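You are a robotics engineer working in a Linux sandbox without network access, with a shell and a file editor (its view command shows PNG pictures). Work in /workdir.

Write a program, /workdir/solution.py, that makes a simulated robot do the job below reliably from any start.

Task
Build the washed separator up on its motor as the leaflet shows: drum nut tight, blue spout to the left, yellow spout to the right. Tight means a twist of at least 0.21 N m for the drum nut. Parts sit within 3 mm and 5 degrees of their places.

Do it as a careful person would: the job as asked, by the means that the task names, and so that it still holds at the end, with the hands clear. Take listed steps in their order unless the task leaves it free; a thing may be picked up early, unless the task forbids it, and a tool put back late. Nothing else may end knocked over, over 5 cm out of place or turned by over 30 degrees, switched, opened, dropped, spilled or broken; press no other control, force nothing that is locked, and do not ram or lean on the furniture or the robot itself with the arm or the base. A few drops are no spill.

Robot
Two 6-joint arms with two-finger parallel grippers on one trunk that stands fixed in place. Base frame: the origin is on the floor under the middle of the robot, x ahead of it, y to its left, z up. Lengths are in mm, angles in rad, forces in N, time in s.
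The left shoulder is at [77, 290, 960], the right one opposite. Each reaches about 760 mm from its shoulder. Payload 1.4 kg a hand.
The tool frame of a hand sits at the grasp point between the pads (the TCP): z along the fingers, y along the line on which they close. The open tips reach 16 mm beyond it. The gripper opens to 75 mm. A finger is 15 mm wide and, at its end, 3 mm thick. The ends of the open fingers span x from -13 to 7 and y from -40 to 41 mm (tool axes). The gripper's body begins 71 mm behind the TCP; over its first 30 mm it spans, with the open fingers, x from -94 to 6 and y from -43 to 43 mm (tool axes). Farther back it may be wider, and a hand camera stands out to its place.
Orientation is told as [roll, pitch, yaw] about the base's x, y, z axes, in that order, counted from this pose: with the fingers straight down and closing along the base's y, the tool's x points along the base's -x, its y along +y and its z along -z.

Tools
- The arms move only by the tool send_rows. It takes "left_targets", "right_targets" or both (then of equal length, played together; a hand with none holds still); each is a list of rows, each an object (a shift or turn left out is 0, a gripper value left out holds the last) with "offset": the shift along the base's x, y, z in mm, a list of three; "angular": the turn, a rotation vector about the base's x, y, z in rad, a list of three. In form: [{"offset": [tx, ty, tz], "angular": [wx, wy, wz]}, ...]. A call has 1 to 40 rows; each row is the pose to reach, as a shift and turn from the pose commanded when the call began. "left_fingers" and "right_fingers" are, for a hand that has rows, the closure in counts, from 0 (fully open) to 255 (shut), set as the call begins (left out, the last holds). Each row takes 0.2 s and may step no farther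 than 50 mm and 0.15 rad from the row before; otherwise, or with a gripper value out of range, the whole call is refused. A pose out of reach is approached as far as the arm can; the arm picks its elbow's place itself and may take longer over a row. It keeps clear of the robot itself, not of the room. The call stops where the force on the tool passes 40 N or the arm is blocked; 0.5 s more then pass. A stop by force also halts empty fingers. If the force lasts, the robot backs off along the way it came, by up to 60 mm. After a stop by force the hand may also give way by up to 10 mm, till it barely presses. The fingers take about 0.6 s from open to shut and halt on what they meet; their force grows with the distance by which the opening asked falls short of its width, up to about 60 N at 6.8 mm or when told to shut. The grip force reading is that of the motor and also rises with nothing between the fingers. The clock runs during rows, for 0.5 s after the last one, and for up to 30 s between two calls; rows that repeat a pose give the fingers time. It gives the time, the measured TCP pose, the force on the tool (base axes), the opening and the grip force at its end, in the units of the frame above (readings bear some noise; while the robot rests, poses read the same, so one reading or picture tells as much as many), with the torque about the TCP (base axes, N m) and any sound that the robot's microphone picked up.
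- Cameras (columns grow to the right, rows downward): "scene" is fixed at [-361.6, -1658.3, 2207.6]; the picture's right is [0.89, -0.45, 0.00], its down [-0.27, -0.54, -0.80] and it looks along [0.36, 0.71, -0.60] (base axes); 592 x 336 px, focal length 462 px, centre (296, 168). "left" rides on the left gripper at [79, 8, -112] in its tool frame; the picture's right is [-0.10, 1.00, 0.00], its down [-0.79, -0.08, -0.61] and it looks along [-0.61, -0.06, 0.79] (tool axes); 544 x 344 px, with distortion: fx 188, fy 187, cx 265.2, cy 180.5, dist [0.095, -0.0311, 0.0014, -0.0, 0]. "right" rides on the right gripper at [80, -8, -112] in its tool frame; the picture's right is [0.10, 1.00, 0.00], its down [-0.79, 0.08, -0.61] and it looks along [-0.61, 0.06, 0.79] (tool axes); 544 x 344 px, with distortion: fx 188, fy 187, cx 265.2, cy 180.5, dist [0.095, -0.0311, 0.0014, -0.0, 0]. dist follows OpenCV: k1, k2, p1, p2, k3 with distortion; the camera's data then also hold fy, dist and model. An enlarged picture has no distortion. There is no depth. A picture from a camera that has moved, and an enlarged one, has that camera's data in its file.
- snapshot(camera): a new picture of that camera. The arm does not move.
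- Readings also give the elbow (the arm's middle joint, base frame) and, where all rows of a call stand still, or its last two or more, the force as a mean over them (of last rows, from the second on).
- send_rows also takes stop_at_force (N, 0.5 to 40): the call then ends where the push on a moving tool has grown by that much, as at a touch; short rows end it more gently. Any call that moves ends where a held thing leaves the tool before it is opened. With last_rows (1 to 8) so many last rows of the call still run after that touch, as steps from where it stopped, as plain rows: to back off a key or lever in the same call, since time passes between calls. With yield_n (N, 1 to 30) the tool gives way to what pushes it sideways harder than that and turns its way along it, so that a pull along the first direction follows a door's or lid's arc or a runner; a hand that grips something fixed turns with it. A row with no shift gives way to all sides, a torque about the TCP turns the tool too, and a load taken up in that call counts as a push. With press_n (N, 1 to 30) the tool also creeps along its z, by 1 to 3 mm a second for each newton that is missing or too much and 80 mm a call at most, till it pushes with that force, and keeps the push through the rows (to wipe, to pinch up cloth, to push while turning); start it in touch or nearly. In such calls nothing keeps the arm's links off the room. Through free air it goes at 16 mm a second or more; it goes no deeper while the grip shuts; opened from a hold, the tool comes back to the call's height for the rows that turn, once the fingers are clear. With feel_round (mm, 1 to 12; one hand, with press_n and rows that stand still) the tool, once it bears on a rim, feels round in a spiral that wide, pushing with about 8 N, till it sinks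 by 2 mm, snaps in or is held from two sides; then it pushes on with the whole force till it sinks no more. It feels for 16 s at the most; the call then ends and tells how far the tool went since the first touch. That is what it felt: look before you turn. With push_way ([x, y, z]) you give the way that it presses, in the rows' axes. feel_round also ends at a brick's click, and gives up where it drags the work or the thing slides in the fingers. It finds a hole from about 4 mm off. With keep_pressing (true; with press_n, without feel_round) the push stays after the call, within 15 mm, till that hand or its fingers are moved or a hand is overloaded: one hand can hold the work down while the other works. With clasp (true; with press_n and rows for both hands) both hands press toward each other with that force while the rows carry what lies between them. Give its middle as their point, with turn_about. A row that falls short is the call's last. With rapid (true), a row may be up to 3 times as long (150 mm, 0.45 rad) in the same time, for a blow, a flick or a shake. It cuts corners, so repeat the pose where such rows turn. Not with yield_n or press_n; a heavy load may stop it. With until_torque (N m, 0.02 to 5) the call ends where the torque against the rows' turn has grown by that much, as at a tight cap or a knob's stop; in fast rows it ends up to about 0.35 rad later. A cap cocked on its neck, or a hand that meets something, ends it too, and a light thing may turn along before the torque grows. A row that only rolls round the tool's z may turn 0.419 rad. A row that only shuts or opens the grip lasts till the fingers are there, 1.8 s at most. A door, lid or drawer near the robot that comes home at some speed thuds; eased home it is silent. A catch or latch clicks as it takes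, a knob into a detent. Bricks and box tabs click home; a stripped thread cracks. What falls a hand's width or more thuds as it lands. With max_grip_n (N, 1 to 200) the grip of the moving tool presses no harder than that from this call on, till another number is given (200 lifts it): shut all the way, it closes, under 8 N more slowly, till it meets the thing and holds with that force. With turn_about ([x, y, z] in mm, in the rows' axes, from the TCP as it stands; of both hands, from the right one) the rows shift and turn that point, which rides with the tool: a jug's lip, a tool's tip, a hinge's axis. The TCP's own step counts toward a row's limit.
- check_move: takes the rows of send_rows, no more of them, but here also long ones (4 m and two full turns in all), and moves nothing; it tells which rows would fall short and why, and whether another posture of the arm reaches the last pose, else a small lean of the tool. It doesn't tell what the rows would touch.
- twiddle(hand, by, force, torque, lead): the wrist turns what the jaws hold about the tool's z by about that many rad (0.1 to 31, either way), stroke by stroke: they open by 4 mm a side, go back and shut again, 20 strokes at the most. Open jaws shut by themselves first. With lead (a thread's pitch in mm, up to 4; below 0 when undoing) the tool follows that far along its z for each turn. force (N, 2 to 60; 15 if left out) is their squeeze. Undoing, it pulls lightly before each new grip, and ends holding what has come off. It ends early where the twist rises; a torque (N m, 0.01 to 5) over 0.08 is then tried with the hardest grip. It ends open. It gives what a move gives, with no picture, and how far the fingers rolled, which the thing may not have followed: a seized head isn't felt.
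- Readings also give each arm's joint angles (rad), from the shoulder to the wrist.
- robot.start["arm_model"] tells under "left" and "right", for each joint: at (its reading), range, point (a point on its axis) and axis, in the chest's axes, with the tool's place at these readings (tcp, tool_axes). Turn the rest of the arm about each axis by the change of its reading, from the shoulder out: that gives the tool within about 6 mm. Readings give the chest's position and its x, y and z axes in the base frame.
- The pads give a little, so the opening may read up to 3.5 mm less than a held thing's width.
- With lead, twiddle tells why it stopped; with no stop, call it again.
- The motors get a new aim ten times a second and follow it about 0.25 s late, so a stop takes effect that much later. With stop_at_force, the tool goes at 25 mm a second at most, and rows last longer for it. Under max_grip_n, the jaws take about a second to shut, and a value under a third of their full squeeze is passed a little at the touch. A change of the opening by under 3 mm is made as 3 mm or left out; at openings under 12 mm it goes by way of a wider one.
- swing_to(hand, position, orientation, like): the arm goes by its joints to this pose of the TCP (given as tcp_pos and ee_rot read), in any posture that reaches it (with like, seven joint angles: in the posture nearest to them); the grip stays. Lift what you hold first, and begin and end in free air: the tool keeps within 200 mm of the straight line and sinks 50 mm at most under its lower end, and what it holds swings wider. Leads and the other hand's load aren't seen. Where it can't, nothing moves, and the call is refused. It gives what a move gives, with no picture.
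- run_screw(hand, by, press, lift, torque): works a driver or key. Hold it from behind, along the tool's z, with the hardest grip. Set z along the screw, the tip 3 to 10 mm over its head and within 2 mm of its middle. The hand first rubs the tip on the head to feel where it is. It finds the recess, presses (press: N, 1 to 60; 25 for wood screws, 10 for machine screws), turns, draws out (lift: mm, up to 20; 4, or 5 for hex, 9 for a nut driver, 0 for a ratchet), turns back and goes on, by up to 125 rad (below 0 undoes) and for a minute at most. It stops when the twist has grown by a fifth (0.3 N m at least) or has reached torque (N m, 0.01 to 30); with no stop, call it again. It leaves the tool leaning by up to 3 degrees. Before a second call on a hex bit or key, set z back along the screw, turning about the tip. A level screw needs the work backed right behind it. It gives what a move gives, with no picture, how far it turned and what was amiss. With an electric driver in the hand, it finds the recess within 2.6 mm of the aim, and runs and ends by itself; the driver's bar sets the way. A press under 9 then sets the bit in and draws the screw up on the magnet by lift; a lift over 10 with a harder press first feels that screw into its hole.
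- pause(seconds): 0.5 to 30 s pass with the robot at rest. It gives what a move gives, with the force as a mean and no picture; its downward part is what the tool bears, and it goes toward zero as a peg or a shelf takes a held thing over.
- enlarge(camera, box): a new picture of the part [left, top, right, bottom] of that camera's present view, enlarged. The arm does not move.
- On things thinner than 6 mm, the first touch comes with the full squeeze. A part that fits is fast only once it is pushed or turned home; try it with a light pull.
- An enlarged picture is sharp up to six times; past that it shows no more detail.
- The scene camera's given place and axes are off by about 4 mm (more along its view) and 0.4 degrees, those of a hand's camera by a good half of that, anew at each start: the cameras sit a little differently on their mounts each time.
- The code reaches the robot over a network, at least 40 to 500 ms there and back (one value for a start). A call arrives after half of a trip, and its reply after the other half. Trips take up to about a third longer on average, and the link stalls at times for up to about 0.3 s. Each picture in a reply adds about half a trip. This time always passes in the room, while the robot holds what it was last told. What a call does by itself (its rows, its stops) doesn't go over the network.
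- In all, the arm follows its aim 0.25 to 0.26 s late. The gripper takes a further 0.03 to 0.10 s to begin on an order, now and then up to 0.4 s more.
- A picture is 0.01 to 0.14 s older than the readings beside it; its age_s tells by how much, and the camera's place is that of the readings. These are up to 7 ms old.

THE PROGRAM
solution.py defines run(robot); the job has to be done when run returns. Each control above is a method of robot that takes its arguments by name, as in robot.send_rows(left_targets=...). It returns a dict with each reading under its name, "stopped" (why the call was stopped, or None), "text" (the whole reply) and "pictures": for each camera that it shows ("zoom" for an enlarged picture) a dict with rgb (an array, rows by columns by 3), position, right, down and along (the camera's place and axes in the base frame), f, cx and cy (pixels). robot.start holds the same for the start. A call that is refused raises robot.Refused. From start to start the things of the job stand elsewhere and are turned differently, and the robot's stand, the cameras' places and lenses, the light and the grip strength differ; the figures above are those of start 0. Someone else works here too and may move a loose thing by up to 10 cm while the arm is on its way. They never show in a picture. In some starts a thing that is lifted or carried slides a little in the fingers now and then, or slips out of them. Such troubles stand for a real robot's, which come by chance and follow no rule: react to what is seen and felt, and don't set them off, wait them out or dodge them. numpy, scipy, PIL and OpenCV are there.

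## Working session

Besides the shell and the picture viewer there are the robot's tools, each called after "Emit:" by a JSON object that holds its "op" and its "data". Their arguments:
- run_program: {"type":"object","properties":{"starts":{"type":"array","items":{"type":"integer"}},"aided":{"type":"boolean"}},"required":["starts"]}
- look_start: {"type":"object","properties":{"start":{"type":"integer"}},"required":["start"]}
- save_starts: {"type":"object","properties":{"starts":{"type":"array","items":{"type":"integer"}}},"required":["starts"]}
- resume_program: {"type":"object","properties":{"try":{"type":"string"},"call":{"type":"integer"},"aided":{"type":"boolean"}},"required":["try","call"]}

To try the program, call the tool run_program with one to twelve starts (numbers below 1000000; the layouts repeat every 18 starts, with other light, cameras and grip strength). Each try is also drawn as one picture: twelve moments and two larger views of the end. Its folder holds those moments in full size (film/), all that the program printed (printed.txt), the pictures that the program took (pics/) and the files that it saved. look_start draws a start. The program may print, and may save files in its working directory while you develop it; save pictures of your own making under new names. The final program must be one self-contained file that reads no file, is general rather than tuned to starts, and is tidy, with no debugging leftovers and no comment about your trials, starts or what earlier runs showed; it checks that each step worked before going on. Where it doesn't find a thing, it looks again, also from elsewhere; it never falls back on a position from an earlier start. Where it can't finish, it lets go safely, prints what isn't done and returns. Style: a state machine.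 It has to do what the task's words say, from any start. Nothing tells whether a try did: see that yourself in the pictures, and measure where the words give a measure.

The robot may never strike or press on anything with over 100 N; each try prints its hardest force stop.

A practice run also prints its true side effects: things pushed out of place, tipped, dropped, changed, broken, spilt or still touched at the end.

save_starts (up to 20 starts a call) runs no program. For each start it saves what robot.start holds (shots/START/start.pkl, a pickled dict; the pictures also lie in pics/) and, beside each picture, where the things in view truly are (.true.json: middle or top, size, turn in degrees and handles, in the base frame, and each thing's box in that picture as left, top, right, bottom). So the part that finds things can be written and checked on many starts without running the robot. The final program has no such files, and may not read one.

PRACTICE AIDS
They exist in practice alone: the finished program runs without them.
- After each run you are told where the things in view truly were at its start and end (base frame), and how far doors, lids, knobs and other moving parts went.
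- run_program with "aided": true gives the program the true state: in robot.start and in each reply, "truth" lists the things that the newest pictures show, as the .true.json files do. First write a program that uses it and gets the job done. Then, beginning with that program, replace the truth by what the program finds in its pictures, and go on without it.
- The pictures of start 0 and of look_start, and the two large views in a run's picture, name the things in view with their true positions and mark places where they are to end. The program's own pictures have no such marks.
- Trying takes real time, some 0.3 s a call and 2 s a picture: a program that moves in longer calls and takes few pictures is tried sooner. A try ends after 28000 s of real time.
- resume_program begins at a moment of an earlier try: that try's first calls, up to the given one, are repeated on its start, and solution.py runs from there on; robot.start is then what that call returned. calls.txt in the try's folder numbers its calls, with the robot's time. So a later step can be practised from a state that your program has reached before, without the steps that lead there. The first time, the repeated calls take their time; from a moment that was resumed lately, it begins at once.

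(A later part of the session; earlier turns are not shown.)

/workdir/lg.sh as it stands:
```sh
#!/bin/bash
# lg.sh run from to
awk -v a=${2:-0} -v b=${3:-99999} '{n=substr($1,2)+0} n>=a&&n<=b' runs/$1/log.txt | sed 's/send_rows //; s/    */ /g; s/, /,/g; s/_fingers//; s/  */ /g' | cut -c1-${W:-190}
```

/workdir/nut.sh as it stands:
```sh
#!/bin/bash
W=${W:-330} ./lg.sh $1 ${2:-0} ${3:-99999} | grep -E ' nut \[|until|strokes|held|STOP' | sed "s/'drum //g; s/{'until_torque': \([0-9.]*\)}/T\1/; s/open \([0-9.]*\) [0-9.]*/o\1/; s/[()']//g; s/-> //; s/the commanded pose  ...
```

```bash
cd /workdir; for s in 23 24 43 27 28 29 31 32; do echo "## $s"; ./nut.sh 033_start$s | sed 's/ [a-z]* joints allow.*//' | awk '/strokes/{p=1} p' | grep -E 'strokes|nut \[| T0' | grep -v held | sed -E 's/STOP stopped in row ([0-9]+).*/STOP \1/; s/\| O,\[[^]]*\],\[[^]]*\],/O/; s/ \[[0-9.,-]+\] F/ F/; s/^\[([0-9]+) [0-9]+s\]/\1/' | tail -n 7 | cut -c1-150; done
```

```text
## 23
429 l 18 T0.2 F [1.6,0.6,0.7] M [0.04,0.19,0.03] o30.6 O[0.08,-0.15,-0.02]
433 l 18 T0.2 F [2.1,0.9,1.6] M [0.02,0.2,0.04] o30.6 O[0.05,-0.16,-0.02]
437 l 18 T0.2 F [1.7,0.6,0.7] M [-0.02,0.12,0.01] o30.1 O[0.09,-0.19,-0.02]
441 l 18 T0.2 F [0.8,-0.8,0.0] M [-0.09,0.05,-0.05] o30.1 O[0.08,-0.06,0.03] STOP 7
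445 nut [-0.07 0.36 0.68] [base,11.0,817.0,0,cover,137.0,839.0,0]
448 l 31 T0.42 F [0.6,1.1,0.3] M [-0.15,0.03,-0.16] o29.9 O[0.1,-0.08,0.14] STOP 11
453 l 31 T0.42 F [-2.4,1.0,-0.8] M [-0.12,-0.04,-0.25] o29.9 O[0.06,0.09,0.19] STOP 4
## 24
426 l 15 T0.2 F [-3.7,0.5,0.0] M [-0.06,0.0,0.01] o30.7 O[-0.02,-0.13,-0.01]
430 l 15 T0.2 F [-0.1,-0.1,0.3] M [-0.02,0.21,0.04] o30.7 O[0.0,-0.14,-0.04]
434 l 15 T0.2 F [-2.9,0.9,0.5] M [-0.1,0.01,0.0] o30.4 O[0.06,-0.11,0.02]
438 l 15 T0.2 F [0.2,-0.3,-0.4] M [0.02,-0.15,-0.07] o29.8 O[-0.1,0.07,0.06] STOP 13
442 nut [ 2.66 0.06 -1.4 ] [base,142.0,817.0,0,cover,-70.0,839.0,0]
445 l 27 T0.42 F [-0.4,-0.2,-0.2] M [0.1,-0.08,-0.01] o30.2 O[-0.09,-0.01,0.0] STOP 11
450 l 27 T0.42 F [-1.3,1.0,-2.7] M [-0.06,-0.01,-0.13] o29.8 O[0.05,0.02,0.12] STOP 3
## 43
491 l 15 T0.2 F [-1.7,1.5,-0.4] M [-0.02,0.13,0.01] o30.0 O[0.02,-0.12,-0.02]
495 l 15 T0.2 F [-1.2,0.9,-0.1] M [-0.03,0.02,0.01] o30.0 O[0.02,-0.06,0.01]
499 l 15 T0.2 F [-1.4,1.5,0.9] M [-0.06,0.05,0.01] o30.6 O[0.0,-0.11,0.02]
503 l 15 T0.2 F [1.4,-0.6,0.7] M [0.06,-0.1,-0.1] o30.8 O[-0.09,0.09,0.06] STOP 11
507 nut [0.84 0.01 0.1 ] [base,147.0,817.0,0,cover,-49.0,839.0,0]
510 l 27 T0.42 F [-2.0,0.7,-0.8] M [0.07,-0.06,0.0] o30.0 O[-0.05,0.04,-0.01] STOP 11
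515 l 27 T0.42 F [-0.4,1.4,-3.1] M [-0.03,-0.05,-0.2] o29.8 O[0.03,0.02,0.12] STOP 3
## 27
418 r 15 T0.2 F [-0.5,0.5,0.3] M [-0.05,0.04,0.03] o30.5 O[-0.03,0.02,0.0]
422 r 15 T0.2 F [-1.8,0.3,0.2] M [-0.07,-0.03,0.02] o30.8 O[0.03,0.13,-0.02]
426 r 15 T0.2 F [-0.4,-0.2,1.6] M [-0.05,0.02,0.06] o30.5 O[0.0,0.05,-0.04]
430 r 15 T0.2 F [-0.3,0.3,-0.5] M [0.03,0.0,-0.01] o30.0 O[-0.07,-0.03,0.03] STOP 9
434 nut [-0.05 -0.91 1.05] [base,153.0,817.0,0,cover,-29.0,839.0,0]
439 r 27 T0.42 F [-0.9,-1.0,-1.4] M [0.12,0.04,-0.07] o30.0 O[-0.1,-0.03,0.01] STOP 12
449 r 27 T0.42 F [-2.8,0.4,-0.7] M [0.03,-0.02,-0.04] o30.0 O[-0.11,0.01,0.02] STOP 3
## 28
429 l 18 T0.2 F [-1.4,0.0,0.4] M [0.07,-0.2,0.03] o30.8 O[-0.08,0.11,0.0]
433 l 18 T0.2 F [-1.1,0.6,0.2] M [0.04,-0.15,0.04] o30.8 O[0.06,0.05,0.0]
437 l 18 T0.2 F [-0.2,-0.3,0.2] M [0.08,-0.19,0.0] o30.2 O[0.04,0.13,0.01]
441 l 18 T0.2 F [0.2,0.4,0.2] M [-0.02,0.11,0.01] o30.0 O[0.04,-0.15,0.0] STOP 6
445 nut [ 1.43 -0.03 0.53] [base,173.0,817.0,0,cover,-104.0,839.0,1]
448 l 31 T0.42 F [-0.5,-1.1,0.1] M [0.13,-0.03,0.03] o30.0 O[-0.21,-0.03,-0.03] STOP 4
454 l 31 T0.42 F [0.8,0.4,-1.1] M [-0.02,0.08,-0.01] o30.0 O[-0.02,-0.09,-0.04] STOP 10
## 29
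454 l 15 T0.2 F [-1.2,-0.2,0.4] M [-0.02,0.11,0.02] o30.7 O[-0.04,-0.07,0.02]
458 l 15 T0.2 F [-2.1,1.5,0.2] M [-0.05,0.12,0.03] o30.7 O[0.0,-0.1,-0.03]
462 l 15 T0.2 F [1.5,-0.4,1.7] M [0.02,0.08,-0.01] o30.7 O[0.0,-0.09,-0.04]
466 l 15 T0.2 F [0.0,-0.2,-0.1] M [0.11,0.04,-0.05] o30.7 O[-0.15,-0.13,0.03] STOP 8
470 nut [1.54 0.85 1.07] [base,-129.0,817.0,0,cover,123.0,839.0,1]
474 l 26 T0.42 F [-1.2,0.0,0.3] M [0.13,0.03,-0.04] o30.7 O[-0.19,-0.04,-0.04] STOP 11
479 l 26 T0.42 F [1.4,-0.8,0.3] M [0.12,0.02,0.01] o30.7 O[-0.15,-0.1,-0.02] STOP 8
## 31
452 l 14 T0.2 F [-2.4,-0.3,-0.9] M [-0.07,0.08,0.03] o30.3 O[0.13,-0.14,0.0]
456 l 14 T0.2 F [1.5,-1.3,0.5] M [-0.13,-0.02,0.03] o30.7 O[0.1,0.0,-0.04]
460 l 14 T0.2 F [-0.8,-0.4,0.6] M [-0.16,0.12,0.0] o30.8 O[0.12,-0.09,0.01]
464 l 14 T0.2 F [1.8,-0.7,0.3] M [0.06,-0.13,-0.06] o30.3 O[-0.09,0.06,0.03] STOP 14
468 nut [ 0.72 -0.05 1.19] [base,119.0,817.0,0,cover,-85.0,839.0,1]
471 l 24 T0.42 F [-1.4,1.4,-2.3] M [0.08,-0.08,-0.03] o30.2 O[-0.09,0.0,0.01] STOP 3
476 l 24 T0.42 F [-1.2,0.6,-0.4] M [0.02,-0.2,-0.02] o30.2 O[-0.01,0.16,-0.01] STOP 3
## 32
446 l 18 T0.2 F [-1.1,-0.8,-0.5] M [0.1,-0.17,0.02] o30.0 O[-0.05,0.05,0.04]
450 l 18 T0.2 F [-2.0,0.8,0.1] M [0.06,-0.19,0.05] o30.0 O[0.02,0.08,0.0]
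454 l 18 T0.2 F [-2.0,0.3,-1.1] M [0.01,-0.15,0.05] o30.8 O[0.06,0.08,0.01]
458 l 18 T0.2 F [1.2,-0.3,0.5] M [0.02,-0.04,-0.04] o30.8 O[-0.07,0.01,0.05] STOP 16
462 nut [ 2.18 1.62 -1.53] [base,131.0,817.0,0,cover,-159.0,839.0,0,nut,-125.0,887.0,0]
465 l 31 T0.42 F [-0.9,-0.1,0.6] M [0.1,-0.09,-0.08] o30.0 O[-0.14,-0.04,0.05] STOP 10
474 l 31 T0.42 F [-1.4,0.1,0.3] M [-0.03,-0.06,-0.14] o30.0 O[-0.04,0.02,0.1] STOP 3
```

```bash
cd /workdir; grep -h -i -o -E "(sound|heard|crack|click|thud)[^|]{0,60}" runs/0[23]*/log.txt | sort | uniq -c | sort -rn | head -5; for a in "28 439 456" "29 465 481" "27 436 451"; do set -- $a; echo "## $1"; W=250 ./lg.sh 033_start$1 $2 $3 | sed 's/ [a-z]* joints allow.*//' | grep -E '^\S+ \S+ [lr] ' | sed -E "s/STOP stopped in row ([0-9]+).*/STOP \1/; s/\| \('\| O',\[[^]]*\],\[[^]]*\],/O/; s/\('\| O',\[[^]]*\],\[[^]]*\],/O/; s/^\[([0-9]+) [0-9]+s\]/\1/; s/'max_grip_n': 200,//; s/open //" | cut -c1-150; done
```

```text
## 28
439 l 18 -> [496.8,153.3,907.0] F [0.2,0.5,0.5] M [-0.01,-0.01,0.05] 48.3 0.1 O[0.12,-0.06,-0.02])
440 l 1 {'left': 255} -> [495.5,154.1,907.5] F [0.9,-0.5,1.0] M [0.0,-0.03,0.01] 30.0 56.4 O[0.11,-0.02,0.0])
441 l 18 {'until_torque': 0.2} -> [495.0,154.2,907.3] F [0.2,0.4,0.2] M [-0.02,0.11,0.01] 30.0 55.9 O[0.04,-0.15,0.0]) STOP 6
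442 l 1 {'left': 92} -> [494.9,154.1,907.4] F [-0.8,0.8,0.0] M [0.02,-0.02,0.01] 47.8 0.0 O[0.04,-0.03,-0.02])
443 r 5 -> [486.0,147.8,861.4] F [0.9,0.4,3.8] M [0.16,-0.12,-0.02] 67.8 55.8
444 l 3 -> [495.1,152.9,906.2] F [0.7,-0.2,0.2] M [-0.02,-0.02,-0.01] 47.8 0.0 O[0.08,-0.09,-0.03])
446 l 7 -> [496.0,152.8,906.3] F [0.5,-0.7,0.2] M [0.0,-0.04,-0.04] 47.8 0.1 O[0.07,-0.08,0.03])
447 l 1 {'left': 255} -> [495.8,153.7,905.6] F [0.1,-0.2,-0.1] M [0.1,-0.08,-0.01] 30.0 55.8 O[-0.07,0.01,-0.07])
448 l 31 {'until_torque': 0.42} -> [495.4,153.0,905.5] F [-0.5,-1.1,0.1] M [0.13,-0.03,0.03] 30.0 55.5 O[-0.21,-0.03,-0.03]) STOP 4
449 l 1 {'left': 92} -> [495.3,152.9,905.6] F [-0.2,-0.6,-0.6] M [0.0,0.01,0.02] 48.1 0.0 O[0.01,-0.02,0.01])
450 r 5 -> [487.0,147.3,861.0] F [0.9,0.4,4.7] M [0.06,-0.1,0.0] 67.8 55.7
451 l 3 -> [495.4,151.7,909.8] F [-1.8,1.5,-0.3] M [0.0,-0.01,-0.04] 48.1 0.0 O[0.02,-0.12,-0.01])
452 l 2 -> [495.2,152.6,906.6] F [-0.3,-0.1,0.1] M [0.05,-0.03,0.04] 48.1 0.0 O[0.09,-0.07,-0.01])
453 l 1 {'left': 255} -> [495.0,152.4,906.7] F [0.6,-0.5,0.5] M [0.19,-0.03,0.04] 30.0 56.1 O[-0.14,-0.02,-0.02])
454 l 31 {'until_torque': 0.42} -> [494.5,152.6,906.5] F [0.8,0.4,-1.1] M [-0.02,0.08,-0.01] 30.0 56.5 O[-0.02,-0.09,-0.04]) STOP 10
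455 l 1 {'left': 92} -> [494.5,152.6,906.4] F [-0.4,1.1,0.4] M [0.01,-0.05,0.03] 48.1 0.0 O[0.0,-0.03,-0.05])
456 r 5 -> [486.8,147.1,860.9] F [0.7,0.7,3.9] M [0.1,-0.06,0.0] 67.8 55.3
## 29
465 l 1 {'left': 255} -> [547.2,100.1,904.7] F [-2.2,1.6,-0.1] M [-0.15,-0.16,0.0] 30.7 55.0 O[0.2,0.13,0.01])
466 l 15 {'until_torque': 0.2} -> [546.1,102.4,902.9] F [0.0,-0.2,-0.1] M [0.11,0.04,-0.05] 30.7 54.5 O[-0.15,-0.13,0.03]) STOP 8
467 l 1 {'left': 92} -> [545.6,102.4,903.3] F [-0.2,0.0,-0.3] M [-0.02,0.0,0.03] 47.7 0.0 O[-0.02,0.0,0.01])
468 r 5 -> [548.0,94.8,854.8] F [0.7,0.3,3.1] M [-0.05,-0.06,-0.02] 67.6 54.2
469 l 7 -> [546.2,101.7,906.3] F [-2.2,1.1,-2.0] M [-0.01,-0.02,0.01] 47.7 0.1 O[-0.04,-0.02,0.07])
471 l 2 -> [546.2,101.8,908.1] F [-1.4,0.1,-0.3] M [-0.02,-0.01,0.0] 47.7 0.1 O[-0.04,-0.06,-0.01])
472 l 2 -> [545.9,99.4,903.9] F [0.4,0.2,0.5] M [-0.02,0.02,-0.04] 47.7 0.0 O[-0.03,-0.03,0.0])
473 l 1 {'left': 255} -> [545.9,100.3,904.3] F [1.4,-0.8,0.8] M [0.11,0.07,-0.02] 30.7 54.6 O[-0.11,-0.09,-0.01])
474 l 26 {'until_torque': 0.42} -> [544.4,102.7,902.2] F [-1.2,0.0,0.3] M [0.13,0.03,-0.04] 30.7 54.8 O[-0.19,-0.04,-0.04]) STOP 11
475 l 1 {'left': 92} -> [544.5,102.2,902.8] F [0.5,-0.3,0.3] M [0.01,0.02,0.02] 47.7 0.0 O[-0.04,-0.04,0.01])
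476 r 5 -> [548.0,95.2,854.7] F [0.0,-0.7,4.6] M [-0.08,-0.01,0.01] 67.6 54.0
477 l 7 -> [544.3,101.9,905.7] F [-1.0,0.4,-0.4] M [-0.04,-0.02,0.0] 47.7 0.1 O[-0.08,0.06,-0.07])
478 l 1 {'left': 255} -> [545.1,100.5,905.6] F [0.6,-0.3,0.4] M [0.01,-0.03,0.08] 30.7 54.8 O[0.03,-0.01,0.03])
479 l 26 {'until_torque': 0.42} -> [544.7,103.3,904.4] F [1.4,-0.8,0.3] M [0.12,0.02,0.01] 30.7 54.8 O[-0.15,-0.1,-0.02]) STOP 8
480 l 1 {'left': 92} -> [544.6,103.0,904.2] F [-0.3,-0.9,-0.2] M [-0.02,0.03,0.04] 47.7 0.0 O[-0.02,-0.02,0.01])
481 r 5 -> [547.1,96.6,854.7] F [2.2,1.7,3.5] M [-0.05,0.03,0.0] 67.6 54.3
## 27
436 r 2 -> [541.4,-104.8,904.2] F [0.9,-0.6,0.4] M [0.0,0.02,0.02] 48.1 0.0 O[-0.05,0.02,0.0])
437 r 2 -> [542.4,-104.7,907.2] F [-0.6,0.1,-0.3] M [-0.01,-0.03,-0.05] 48.1 0.0 O[-0.02,0.1,0.02])
438 r 1 {'right': 255} -> [542.9,-104.0,907.3] F [1.0,0.1,1.3] M [-0.01,0.02,0.06] 30.0 51.1 O[-0.03,0.08,-0.02])
439 r 27 {'until_torque': 0.42} -> [539.6,-100.6,907.7] F [-0.9,-1.0,-1.4] M [0.12,0.04,-0.07] 30.0 51.0 O[-0.1,-0.03,0.01]) STOP 12
440 r 1 {'right': 92} -> [540.4,-100.3,909.5] F [-0.4,-0.4,-0.4] M [-0.01,0.01,-0.04] 48.1 0.0 O[-0.04,0.01,-0.02])
441 l 5 -> [554.3,-89.8,841.3] F [-0.1,-0.4,4.5] M [-0.02,0.13,0.03] 67.8 51.3
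442 r 7 -> [542.8,-101.9,908.7] F [1.5,0.5,0.2] M [0.0,0.0,-0.02] 48.1 0.0 O[-0.05,0.08,0.02])
443 r 2 -> [539.6,-103.8,902.0] F [1.4,0.9,0.7] M [-0.02,0.03,-0.01] 48.1 0.1 O[-0.04,0.09,-0.01])
444 r 2 -> [542.6,-104.0,909.4] F [-0.7,-0.1,0.9] M [0.0,-0.01,0.0] 48.1 0.1 O[0.0,0.11,0.02])
445 r 2 -> [542.9,-104.0,908.7] F [0.4,0.2,-0.3] M [-0.02,-0.03,0.0] 48.1 0.0 O[-0.04,0.1,0.02])
446 r 2 -> [541.5,-104.5,904.1] F [0.2,0.2,0.4] M [0.0,-0.01,-0.04] 48.1 0.1 O[0.01,0.11,-0.02])
447 r 2 -> [542.7,-104.3,908.1] F [-2.6,-0.1,0.0] M [0.01,-0.02,-0.01] 48.1 0.0 O[-0.04,0.08,-0.01])
448 r 1 {'right': 255} -> [542.6,-103.5,908.1] F [-1.0,-1.0,-0.1] M [0.0,-0.1,-0.03] 30.0 51.6 O[-0.07,0.2,0.02])
449 r 27 {'until_torque': 0.42} -> [541.5,-101.6,908.1] F [-2.8,0.4,-0.7] M [0.03,-0.02,-0.04] 30.0 50.8 O[-0.11,0.01,0.02]) STOP 3
450 r 1 {'right': 92} -> [541.5,-101.8,909.6] F [-0.9,0.2,0.8] M [0.02,-0.02,-0.01] 47.8 0.0 O[0.01,0.08,-0.01])
451 l 5 -> [554.7,-89.5,841.0] F [0.3,0.8,5.2] M [0.01,0.1,0.04] 67.8 51.0
```

```bash
cd /workdir; ls; wc -l src/*.py; cat src/a_geo.py src/b_vis.py
```

```text
__pycache__
al.py
al2.py
bias.py
body.pkl
body.py
cal1.py
cal2.py
cal3.py
dev.py
dev_solution.py
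ed.py
f1.py
f2.py
fl.py
fl2.py
geom.py
gm.py
h1.py
kin.py
lg.sh
lib.py
m1.py
m2.py
m3.py
meas.py
mont.py
nut.sh
o1.py
p1.py
p2.py
p3.py
p4.py
pics
q1.py
resume.json
rs.py
runs
se.py
shots
solution.py
src
src_032
st.py
start0
t1.py
t2.py
t3.py
t4.py
t5.py
t6.py
t7.py
t8.py
t9.py
v
vis.py
   161 src/a_geo.py
   381 src/b_vis.py
   151 src/ba_parts.py
   119 src/c_cal.py
   233 src/d_arm.py
   338 src/e_plan.py
   260 src/f_find.py
   498 src/g_job.py
  2141 total
import itertools

import cv2
import numpy as np
from scipy.sparse.csgraph import dijkstra
from scipy.spatial import Delaunay
from scipy.spatial.distance import cdist
from scipy.spatial.transform import Rotation

# Lengths are in mm and angles in rad. A hand's attitude is the identity with the fingers straight
# down and the camera on the robot's side; "hand axes" are the base axes carried along with it.
HANDS = ('left', 'right')
UP = np.array([0., 0., 1.])
FLAT = np.array([1., 1., 0.])
LEVEL = np.eye(3)
DEG = np.pi / 180


class Trouble(Exception):
    """A step did not work."""


def norm(v):
    return np.linalg.norm(v, axis=-1)


def unit(v):
    return v / (norm(v)[..., None] + 1e-12)


def wrap(angle):
    return (angle + np.pi) % (2 * np.pi) - np.pi


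def bearing(v):
    return np.arctan2(v[..., 1], v[..., 0])


def about(axis, angle):
    """Rotation matrices about the x, y or z axis (0, 1, 2)."""
    angle = np.asarray(angle, float)
    i, j = (axis + 1) % 3, (axis + 2) % 3
    m = np.zeros(angle.shape + (3, 3))
    m[..., axis, axis] = 1
    m[..., i, i] = m[..., j, j] = np.cos(angle)
    m[..., j, i] = np.sin(angle)
    m[..., i, j] = -m[..., j, i]
    return m


def turn(vector):
    vector = np.asarray(vector, float)
    return Rotation.from_rotvec(vector.reshape(-1, 3)).as_matrix().reshape(vector.shape + (3,))


def turn_vector(matrix):
    return Rotation.from_matrix(matrix).as_rotvec()


def swing(a, b):
    """The shortest rotation from direction a to direction b."""
    axis = np.cross(a, b)
    return turn(unit(axis) * np.arctan2(norm(axis), np.dot(a, b)))


def apply(matrix, v):
    return (matrix @ np.asarray(v, float)[..., None])[..., 0]


def inverse(matrix):
    return np.swapaxes(matrix, -1, -2)


def attitude(yaw, pitch):
    """Fingers leaning by pitch from straight down toward the bearing yaw, jaws level."""
    return about(2, yaw) @ about(1, -np.asarray(pitch, float))


def lean(rot):
    return np.arccos(np.clip(rot[2, 2], -1, 1))


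# ---------------------------------------------------------------- the arms' kinematics

UPPER_ARM = np.array([0., 0., 264.])
FOREARM = np.array([245., 0., 60.])
SHOULDER = np.array([20., 0., 0.])
WRIST = np.array([0., 0., -74.])
TOOL = np.array([-44., 0., -166.3])
JOINT_LOW = np.array([-2.0, -1.0, 0.55, -1.53, -1.53, -2.05])
JOINT_HIGH = np.array([2.0, 2.05, 2.75, 1.53, 1.53, 2.05])
LINK_MASS = (1.24, 0.85, 0.46, 0.35, 0.8)


def chain(q):
    """TCP, attitude, joint points and joint axes, from the foot of the arm."""
    q = np.moveaxis(q, -1, 0)
    plane = about(2, q[0])
    shoulder = apply(plane, SHOULDER)
    elbow = shoulder + apply(plane @ about(1, q[1]), UPPER_ARM)
    cuff = elbow + apply(plane @ about(1, q[1] + q[2] - np.pi / 2), FOREARM)
    pitched = plane @ about(1, q[1] + q[2] + q[3] - np.pi)
    wrist = cuff + apply(pitched, WRIST)
    rot = pitched @ about(0, q[4]) @ about(2, q[5])
    side = plane[..., 1]
    return (wrist + apply(rot, TOOL), rot, [0 * shoulder, shoulder, elbow, cuff, wrist, wrist],
            [plane[..., 2], side, side, side, pitched[..., 0], rot[..., 2]])


def joints_for(pos, rot):
    """The elbow-up joint angles for a pose; a pose out of reach gives a stretched elbow."""
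    wrist = pos - apply(rot, TOOL)
    yaw = bearing(wrist)
    back = about(2, -yaw)
    m = back @ rot
    pitch = np.arctan2(m[..., 0, 2], m[..., 2, 2])
    cuff = apply(back, wrist) - apply(about(1, pitch), WRIST) - SHOULDER
    a, b = norm(UPPER_ARM), norm(FOREARM)
    bend = np.arccos(np.clip((norm(cuff) ** 2 - a * a - b * b) / (2 * a * b), -1, 1))
    lift = np.arctan2(cuff[..., 0], cuff[..., 2]) - np.arctan2(b * np.sin(bend), a + b * np.cos(bend))
    elbow = bend + np.arctan2(FOREARM[2], FOREARM[0])
    return np.stack([yaw, lift, elbow, pitch + np.pi - lift - elbow,
                     -np.arcsin(np.clip(m[..., 1, 2], -1, 1)),
                     np.arctan2(m[..., 1, 0], m[..., 1, 1])], -1)


def joint_room(q):
    return np.minimum(q - JOINT_LOW, JOINT_HIGH - q).min(-1)


def gravity_torques(q):
    _, rot, p, axes = chain(q)
    centres = [(p[1] + p[2]) / 2, (p[2] + p[3]) / 2, 0.4 * p[3] + 0.6 * p[4] + 30 * axes[4], p[4],
               p[4] + apply(rot, [-8, 0, -70])]
    torques = np.zeros(q.shape)
    for j in range(1, 6):
        arm = sum(m * (c - p[j]) for m, c in zip(LINK_MASS[j - 1:], centres[j - 1:]))
        torques[..., j] = 9.81e-3 * (arm[..., 0] * axes[j][..., 1] - arm[..., 1] * axes[j][..., 0])
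    return torques


# How a real arm departs from its readings. Each error has a usual value and a spread.
ZERO, GIVE, FOOT_TILT, FOOT_SHIFT, CAMERA_SHIFT, CAMERA_TURN = (
    slice(0, 6), slice(6, 12), slice(12, 15), slice(15, 18), slice(18, 21), slice(21, 24))
USUAL = np.r_[np.zeros(6), np.array([0, .04, 0, .45, .7, 0]) * DEG, np.zeros(12)]
SPREAD = np.r_[np.array([.6, 1, 1.2, 3.5, 1.5, 2.5, 0, .03, .08, .3, .4, 0, .5, .9, 0]) * DEG,
               12, 3, 2.5, 1.4, 1.4, 1.4, np.full(3, .2 * DEG)]
PLAY_BY_MOTION = np.array([.1, 0, 0, 0, .03, .03]) * DEG
PLAY_BY_WEIGHT = np.array([0, 0, 0, .06, .06, .06]) * DEG


def joint_errors(errors, torques, slack):
    return (errors[..., ZERO] + errors[..., GIVE] * torques
            + PLAY_BY_WEIGHT * np.tanh(torques / 0.03) - PLAY_BY_MOTION * slack)


def true_pose(errors, q, torques, slack):
    """Where the hand really is, from the nominal foot, at the read joint angles q."""
    pos, rot, _, _ = chain(q + joint_errors(errors, torques, slack))
    tilt = turn(errors[..., FOOT_TILT])
    return apply(tilt, pos) + errors[..., FOOT_SHIFT], tilt @ rot


# ---------------------------------------------------------------- round parts and how they look

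# Hue and its tolerance in degrees, then the ranges of saturation and of brightness.
COLOURS = {'red': (3, 11, 0.6, 1, 0.1, 1), 'orange': (23, 12, 0.52, 1, 0.2, 1), 'yellow': (45, 14, 0.56, 1, 0.15, 1),
           'green': (128, 25, 0.45, 1, 0.08, 1), 'blue': (215, 18, 0.48, 1, 0.07, 1),
           'brass': (38, 16, 0.3, 0.9, 0.18, 1), 'pale': (0, 180, 0, 0.42, 0.25, 1), 'black': (0, 180, 0, 1, 0, 0.24)}


class Shape:
    """A solid of revolution standing on z = 0.

    profile: its (r, z) outline. rims: circles that show as edges, (r, z, side, weight), where
    side 1 means brighter inside the circle and -1 outside; a fifth number is the radius of a bead
    along the circle, whose outer (or, below 0, inner) contour shows. flanks: (r, z, r, z, weight) cones
    whose contour shows. patches: (r, z) circles that have the part's colour. rough: how far its
    true edges stray from these.
    """
    CELL = 0.25
    BORDER = 45

    def __init__(self, profile, colour=None, rims=(), flanks=(), patches=(), rough=0.2):
        self.colour, self.rough = colour, rough
        self.profile = np.array(profile, float)
        self.rims = np.array([(*rim, 0)[:5] for rim in rims], float)
        self.flanks = np.array(flanks, float).reshape(-1, 5)
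        self.patches = np.array(patches, float).reshape(-1, 2)
        self.radius, self.top = self.profile.max(0)
        self.bottom = self.profile[:, 1].min()
        self.corner = np.array([0, self.bottom - self.BORDER])
        size = (np.array([self.radius, self.top]) + self.BORDER - self.corner) / self.CELL
        air = np.ones(size[::-1].astype(int), np.uint8)
        cv2.fillPoly(air, [np.rint((self.profile - self.corner) / self.CELL).astype(np.int32)], 0)
        self.distances = cv2.distanceTransform(air, cv2.DIST_L2, 5) * self.CELL

    def distance(self, points):
        """How far the points are from the solid: 0 inside it."""
        row = np.rint((points[..., 2] - self.corner[1]) / self.CELL).astype(int)
        col = np.rint(np.hypot(points[..., 0], points[..., 1]) / self.CELL).astype(int)
        rows, cols = self.distances.shape
        i, j = np.clip(row, 0, rows - 1), np.minimum(col, cols - 1)
        return self.distances[i, j] + self.CELL * np.maximum(abs(row - i), col - j)

    def hides(self, points, eye):
        """Which points this solid hides from the eye (both in its own frame)."""
        ray = unit(eye - points)
        a = norm(ray[:, :2]) ** 2 + 1e-9
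        b = (points[:, :2] * ray[:, :2]).sum(1)
        root = np.sqrt(np.maximum(b * b - a * (norm(points[:, :2]) ** 2 - self.radius ** 2), 0))
        rise = np.where(abs(ray[:, 2]) < 1e-6, 1e-6, ray[:, 2])
        slab = (np.array([[self.bottom], [self.top]]) - points[:, 2]) / rise
        near = np.maximum(np.maximum((-b - root) / a, slab.min(0)), 1.5)
        far = np.minimum(np.minimum((root - b) / a, slab.max(0)), norm(eye - points))
        hidden = np.zeros(len(points), bool)
        k = far > near
        if not k.any():
            return hidden
        depth = near[k, None] + (far - near)[k, None] * np.linspace(0, 1, 70)
        hidden[k] = (self.distance(points[k, None] + depth[..., None] * ray[k, None]) == 0).any(1)
        return hidden

    def edges(self, eye, gap):
        """Points of the edges that the eye sees: rows of point, tangent, side and weight."""
        rows = []
        for r, z, side, weight, bead in self.rims:
            a = np.linspace(0, 2 * np.pi, int(np.clip(2 * np.pi * r / gap, 12, 170)), endpoint=False)
            c, s, one = np.cos(a), np.sin(a), np.ones(len(a))
            points, tangents = np.c_[r * c, r * s, z * one], np.c_[-s, c, 0 * one]
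            points += bead * unit(np.cross(tangents, eye - points))
            rows.append(np.c_[points, tangents, side * one, weight * one])
        for r1, z1, r2, z2, weight in self.flanks:
            k = (r1 + (r2 - r1) * (eye[2] - z1) / (z2 - z1)) / (norm(eye[:2]) + 1e-6)
            for a in bearing(eye) + np.arccos(k) * np.array([1, -1]) if abs(k) < 0.9 else ():
                low, high = apply(about(2, a), [[r1, 0, z1], [r2, 0, z2]])
                t = np.linspace(0.1, 0.9, int(np.clip(norm(high - low) / gap, 2, 50)))[:, None]
                rows.append(np.c_[low + t * (high - low), unit(high - low) + 0 * t, 0 * t, weight + 0 * t])
        rows = np.vstack(rows)
        level = abs(rows[:, 5:6]) < 1e-6
        lifted = rows[:, :3] + np.where(level, 0, 0.6) * unit(rows[:, :3] * FLAT)
        return rows[~self.hides(lifted, eye)]

    def skin(self, eye):
        """Points of the coloured patches that the eye sees."""
        a = np.linspace(0, 2 * np.pi, 14, endpoint=False)
        points = np.vstack([np.c_[r * np.cos(a), r * np.sin(a), z + 0 * a] for r, z in self.patches])
        return points[~self.hides(points, eye)]


class Body:
    """A shape at a place."""

    def __init__(self, shape, pos, rot=LEVEL):
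        self.shape, self.pos, self.rot = shape, np.array(pos, float), rot

    def local(self, points):
        return (points - self.pos) @ self.rot

    def point(self, height):
        return self.pos + height * self.rot[:, 2]

    def hides(self, points, eye):
        return self.shape.hides(self.local(points), self.local(eye))


class Stack:
    """Upright bodies on one axis, as one shape that stands where the first does."""

    def __init__(self, bodies):
        self.bodies = [Body(body.shape, body.pos - bodies[0].pos) for body in bodies]
        self.colour, self.skin, self.rough = bodies[0].shape.colour, bodies[0].shape.skin, 0.6

    def edges(self, eye, gap):
        rows = []
        for body in self.bodies:
            own = body.shape.edges(body.local(eye), gap)
            own[:, :3] += body.pos
            for other in self.bodies:
                own = own if other is body else own[~other.hides(own[:, :3], eye)]
            rows.append(own)
        return np.vstack(rows)


def mirrored(points, gap):
    return [(np.array(points, float) + [0, gap / 2, 0]) * [1, side, 1] for side in (1, -1)]


# Convex pieces of a finger (from its pad outward) and of the gripper's body, in hand axes.
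FINGER_TIP = [(-7, 0, -16), (-7, 3, -16), (6, 0, -16), (6, 2, -16), (13.5, 0, -6), (26, 0, 12),
              (26, 3, 12), (-7, 6.5, 12), (-7, 0, 12)]
FINGER_ROOT = [(26, 0, 12), (26, 3, 12), (-7, 6.5, 12), (-7, 0, 12), (-7, 23.5, 47), (-7, 25, 68),
               (-7, 0, 68), (60, 0, 64), (60, 16, 64)]
PALM = [(x, y, z) for x in (-6, 70) for y in (-44, 44) for z in (64, 100)]
FINGER_POINT = np.array([-6., 1.7, -15.5])


class View:
    """A picture with its camera's place."""

    def __init__(self, picture, eye=None, axes=None):
        self.rgb = np.asarray(picture['rgb'])
        self.image = cv2.GaussianBlur(self.rgb.astype(np.float32), (0, 0), 0.7)
        self.size = np.array(self.rgb.shape[1::-1])
        self.focal = np.array([picture['f'], picture.get('fy', picture['f'])], float)
        self.centre = np.array([picture['cx'], picture['cy']]) - 0.5
        self.distortion = picture.get('dist')
        self.eye, self.axes = camera_place(picture) if eye is None else (eye, axes)
        self.hidden = np.zeros(self.rgb.shape[:2], np.uint8)
        self.hidden[[0, 1, -2, -1]] = self.hidden[:, [0, 1, -2, -1]] = 1
        self.maps = {}

    def project(self, points):
        c = (points - self.eye) @ self.axes
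        n = c[..., :2] / np.maximum(c[..., 2:], 1.0)
        if self.distortion is not None:
            k1, k2, p1, p2 = self.distortion[:4]
            x, y = n[..., 0], n[..., 1]
            r = np.minimum(x * x + y * y, 3.2)
            gain = 1 + k1 * r + k2 * r * r
            n = np.stack([x * gain + 2 * p1 * x * y + p2 * (r + 2 * x * x),
                          y * gain + p1 * (r + 2 * y * y) + 2 * p2 * x * y], -1)
        return n * self.focal + self.centre

    def pixel_size(self, point):
        return max((point - self.eye) @ self.axes[:, 2], 40.0) / self.focal[0]

    def at(self, image, pixels):
        """The image's values at the nearest pixels."""
        p = np.clip(pixels + 0.5, 0, self.size - 1).astype(int)
        return image[p[..., 1], p[..., 0]]

    def sees(self, points):
        return self.at(self.hidden, self.project(points)) == 0

    def hide(self, solids, margin):
        """Marks what the convex solids cover, with a margin in pixels."""
        mask = np.zeros_like(self.hidden)
        for points in solids:
            pixels = np.rint(np.clip(self.project(points), -4000, 4000)).astype(np.int32)
            cv2.fillConvexPoly(mask, cv2.convexHull(pixels), 1)
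        self.hidden |= cv2.dilate(mask, np.ones((2 * margin + 1,) * 2, np.uint8))

    def coloured(self, colour):
        if colour not in self.maps:
            hue, tolerance, *ranges = COLOURS[colour]
            h, s, v = cv2.split(cv2.cvtColor(self.image / 255, cv2.COLOR_RGB2HSV))
            self.maps[colour] = ((abs((h - hue + 180) % 360 - 180) <= tolerance) & (self.hidden == 0)
                                 & (s >= ranges[0]) & (s <= ranges[1]) & (v >= ranges[2]) & (v <= ranges[3]))
        return self.maps[colour]

    def colour_share(self, colour, points):
        """The share of the shown points (last axis) that have the colour."""
        pixels = self.project(points)
        shown = (self.at(self.hidden, pixels) == 0).sum(-1)
        return self.at(self.coloured(colour), pixels).sum(-1) / np.maximum(shown, 0.4 * points.shape[-2] + 0.1)

    def edge_share(self, points, tangents, weights, blur):
        """How well lines through the points (last axis) lie on the picture's edges, 0 to 1."""
        pixels = self.project(points)
        angle = 2 * bearing(self.project(points + 0.1 * tangents) - pixels)
        field = self.at(self.edge_map(blur), pixels)
        shown = (self.at(self.hidden, pixels) == 0) @ weights
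        return (-(field[..., 0] * np.cos(angle) + field[..., 1] * np.sin(angle)) @ weights
                / np.maximum(shown, 0.6 * weights.sum() + 1e-6))

    def edge_map(self, blur):
        """Edge strength times the cosine and sine of twice the edge's angle."""
        if blur not in self.maps:
            gx, gy = (cv2.Sobel(self.image, cv2.CV_32F, *d) / 4 for d in ((1, 0), (0, 1)))
            xx, xy, yy = (gx * gx).sum(2), (gx * gy).sum(2), (gy * gy).sum(2)
            strength = np.sqrt(xx + yy) / (self.image.mean(2) + 30)
            gain = strength / (strength + 0.25) / (xx + yy + 1e-3) * (self.hidden == 0)
            self.maps[blur] = cv2.GaussianBlur(np.dstack([(xx - yy) * gain, 2 * xy * gain]), (0, 0), blur)
        return self.maps[blur]

    def nearest_edges(self, pixels, normals, sides, spread):
        """How far along each normal the likeliest edge lies, and how clear it is (0 to 1)."""
        t = np.arange(-int(2.5 * spread) - 2, int(2.5 * spread) + 2.1, 0.5)
        line = pixels[:, None] + t[:, None] * normals[:, None]
        along = 1.5 * normals[:, None, ::-1] * [1, -1]
        colours = sum(cv2.remap(self.image, (line + k * along).astype(np.float32), None, cv2.INTER_LINEAR,
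                                borderMode=cv2.BORDER_REPLICATE) for k in (-1, 0, 1)) / 3
        step = colours[:, 4:] - colours[:, :-4]
        size = norm(step)
        contrast = (size / (colours[:, 2:-2].mean(2) + 30))[:, 1:-1]
        trust = np.where(step.sum(2)[:, 1:-1] * sides[:, None] > 0, 0.3, 1.0)
        peak = (size[:, 1:-1] >= size[:, :-2]) & (size[:, 1:-1] > size[:, 2:]) & (contrast > 0.06)
        merit = peak * trust * contrast / (contrast + 0.25) * np.exp(-0.5 * (t[3:-3] / spread) ** 2)
        n, k = np.arange(len(pixels)), merit.argmax(1)
        a, b, c = size[n, k], size[n, k + 1], size[n, k + 2]
        offset = t[k + 3] + 0.25 * (a - c) / np.minimum(a - 2 * b + c, -1e-6)
        return offset, peak[n, k] * trust[n, k] * contrast[n, k] / (contrast[n, k] + 0.12)


def camera_place(picture):
    axes = np.array([picture['right'], picture['down'], picture['along']], float).T
    return np.array(picture['position'], float), Rotation.from_matrix(axes).as_matrix()


def visible_edges(view, body, others, gap):
    """The body's edge rows (own frame) that no other body hides, a gap of pixels apart."""
    rows = body.shape.edges(body.local(view.eye), gap * view.pixel_size(body.pos))
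    for other in others:
        rows = rows[~other.hides(body.pos + rows[:, :3] @ body.rot.T, view.eye)]
    return rows


def pixels_and_normals(view, body, rows):
    points = body.pos + rows[:, :3] @ body.rot.T
    pixels = view.project(points)
    tangents = unit(view.project(points + 0.1 * rows[:, 3:6] @ body.rot.T) - pixels)
    return points, pixels, tangents[:, ::-1] * [-1, 1]


class Fit(Body):
    """A body drawn onto the edges of a picture, starting from a guess.

    leeway: how far the guess may be off, in x, y, z and in lean. support and colour: the shares
    of its edges and of its skin that the picture bears out.
    The measurement and its covariance are those of the picture alone.
    """

    def __init__(self, view, guess, leeway, others=(), spread=4.0, shift=(0, 0, 0)):
        super().__init__(guess.shape, guess.pos + shift, guess.rot)
        prior = np.diag(1 / np.r_[leeway, leeway[3]] ** 2)
        moved = np.r_[shift, 0., 0.]
        self.support = self.count = self.colour = 0.0
        self.measured, self.covariance = guess, np.diag([1e4, 1e4, 1e4, 1, 1])
        blur = max(1.0, self.shape.rough / view.pixel_size(self.pos))
        for k, width in enumerate(np.geomspace(max(spread, blur), blur, 7)):
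            if k % 3 == 0:
                rows = visible_edges(view, self, others, 4)
            points, pixels, normals = pixels_and_normals(view, self, rows)
            weight = rows[:, 7] * (view.at(view.hidden, pixels) == 0)
            if weight.sum() < 8:
                return
            outward = view.project(points + 0.1 * unit(rows[:, :3] * FLAT) @ self.rot.T) - pixels
            offset, clear = view.nearest_edges(
                pixels, normals, rows[:, 6] * np.sign((outward * normals).sum(1)), width)
            motions = [*np.eye(3), *(np.cross(axis, points - self.pos) for axis in np.eye(3)[:2])]
            slope = np.stack([((view.project(points + 1e-3 * m) - pixels) * normals).sum(1) / 1e-3
                              for m in motions], 1)
            step = np.zeros(5)
            for _ in range(4):
                pull = weight * clear / (1 + ((offset - slope @ step) / (0.6 * width)) ** 2) / width ** 2
                information = slope.T @ (slope * pull[:, None])
                step = np.linalg.solve(information + prior, slope.T @ (pull * offset) - prior @ moved)
            moved += step
            self.pos, self.rot = self.pos + step[:3], turn(np.r_[step[3:], 0]) @ self.rot
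        miss = offset - slope @ step
        self.count = weight.sum()
        self.support = (weight * (clear > 0.25) * (abs(miss) < blur)).sum() / self.count
        skin = self.pos + self.shape.skin(self.local(view.eye)) @ self.rot.T
        for other in others:
            skin = skin[~other.hides(skin, view.eye)]
        self.colour = view.colour_share(self.shape.colour, skin)
        self.covariance = np.linalg.inv(information + np.diag(1 / np.array([40, 40, 40, .2, .2]) ** 2))
        free = self.covariance @ (slope.T @ (pull * miss))
        self.measured = Body(self.shape, self.pos + free[:3], turn(np.r_[free[3:], 0]) @ self.rot)


def grid(reach, step):
    """Shifts that fill the box of the given half sides."""
    axes = [np.arange(-int(r / s), int(r / s) + 1) * s for r, s in zip(reach, np.broadcast_to(step, 3))]
    return np.stack(np.meshgrid(*axes), -1).reshape(-1, 3)


def peaks(places, scores, apart, count):
    """The indices of the best places that lie apart from each other."""
    chosen, scores = [], scores.copy()
    while len(chosen) < count and np.isfinite(scores).any():
        chosen.append(scores.argmax())
        scores[norm(places - places[chosen[-1]]) < apart] = -np.inf
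    return chosen


def match(view, guess, leeway, others=()):
    """Seeks the body round the guess and fits it; the best of a few beginnings wins."""
    leeway = np.array(leeway, float)
    pixel = view.pixel_size(guess.pos)
    along = unit(guess.pos - view.eye)
    across = unit(np.cross(along, view.axes[:, 1]))
    frame = np.array([across, np.cross(along, across)])
    reach = 2.5 * norm(frame * leeway[:3])
    step = max(1.5 * pixel, reach.max() / 14)
    shifts = grid([*reach, 0], step)[:, :2] @ frame
    slack = 1 / norm(along / leeway[:3])
    shifts -= np.outer((shifts / leeway[:3] ** 2) @ along * slack ** 2, along)
    depths = grid([0, 0, 2.5 * slack], 0.035 * norm(guess.pos - view.eye))[:, 2]
    shifts = (shifts + depths[:, None, None] * along).reshape(-1, 3)
    rows = visible_edges(view, guess, others, 4)
    rows = rows[::len(rows) // 140 + 1]
    scores = view.edge_share(guess.pos + shifts[:, None] + rows[:, :3] @ guess.rot.T, rows[:, 3:6] @ guess.rot.T,
                             rows[:, 7], round(step / pixel / 2 + 0.5))
    scores *= np.exp(-0.03 * norm(shifts / leeway[:3]) ** 2)
    fits = [Fit(view, guess, leeway, others, max(3.0, 1.2 * step / pixel), shifts[k])
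            for k in peaks(shifts, scores, 2.5 * step, 4) if scores[k] >= 0.65 * scores.max()]
    return max(fits or [Fit(view, guess, leeway, others)], key=lambda fit: fit.support)


def match_held(view, guess, pivot):
    """Fits a part in the hand. Where it has slid in the pads or swung about them, it is sought
    among random moves, which are drawn ever closer round the best so far."""
    fits = [match(view, guess, (2.5, 2.5, 2.5, 0.06))]
    if fits[0].support < 0.8:
        rows = visible_edges(view, guess, (), 4)
        rows = rows[::len(rows) // 100 + 1]
        points, tangents = guess.pos - pivot + rows[:, :3] @ guess.rot.T, rows[:, 3:6] @ guess.rot.T
        spread, moves, random = np.repeat([5, 0.1], 3), np.zeros((1, 6)), np.random.default_rng(0)
        for scale, count in ((1, 40), (0.4, 20), (0.16, 6)):
            moves = (moves[:, None] + scale * spread * random.normal(size=(len(moves), 6000 // len(moves), 6))).reshape(-1, 6)
            turns = inverse(turn(moves[:, 3:]))
            blur = round(2 * scale / view.pixel_size(guess.pos) + 0.7)
            scores = view.edge_share(pivot + moves[:, None, :3] + points @ turns, tangents @ turns, rows[:, 7], blur)
            moves = moves[peaks(moves / spread, scores * np.exp(-0.015 * norm(moves / spread) ** 2), 0.8, count)]
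        fits += [Fit(view, Body(guess.shape, pivot + move[:3] + turn(move[3:]) @ (guess.pos - pivot),
                                turn(move[3:]) @ guess.rot), (3, 3, 3, 0.06), (), 5) for move in moves]
    sight = unit(guess.pos - view.eye)
    fit = max(fits, key=lambda fit: fit.support + 0.08 * (fit is fits[0]) - 0.025 * abs((fit.pos - fits[0].pos) @ sight))
    fit.rot = swing(guess.rot[:, 2], fit.rot[:, 2]) @ guess.rot
    return fit


def seek(view, shape, places, count):
    """The likeliest of the places for an upright body of this shape, each with its score."""
    places = places[view.sees(places + shape.top / 2 * UP)]
    ray = view.eye - places
    bands = np.rint(np.arctan2(ray[:, 2], norm(ray * FLAT)) / 0.2)
    scores = np.zeros(len(places))
    for band in np.unique(bands):
        k = np.flatnonzero(bands == band)
        distance = np.median(norm(ray[k]))
        eye = distance * np.array([np.cos(0.2 * band), 0, np.sin(0.2 * band)])
        facing = inverse(about(2, bearing(ray[k])))
        share = view.colour_share(shape.colour, places[k, None] + shape.skin(eye) @ facing)
        k, facing, share = k[share > 0.4], facing[share > 0.4], share[share > 0.4]
        rows = shape.edges(eye, 3 * distance / view.focal[0])
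        rows = rows[::len(rows) // 90 + 1]
        scores[k] = share * view.edge_share(places[k, None] + rows[:, :3] @ facing, rows[:, 3:6] @ facing,
                                            rows[:, 7], 1)
    return [(scores[k], places[k]) for k in peaks(places, scores, 0.9 * shape.radius, count) if scores[k] > 0.06]
```

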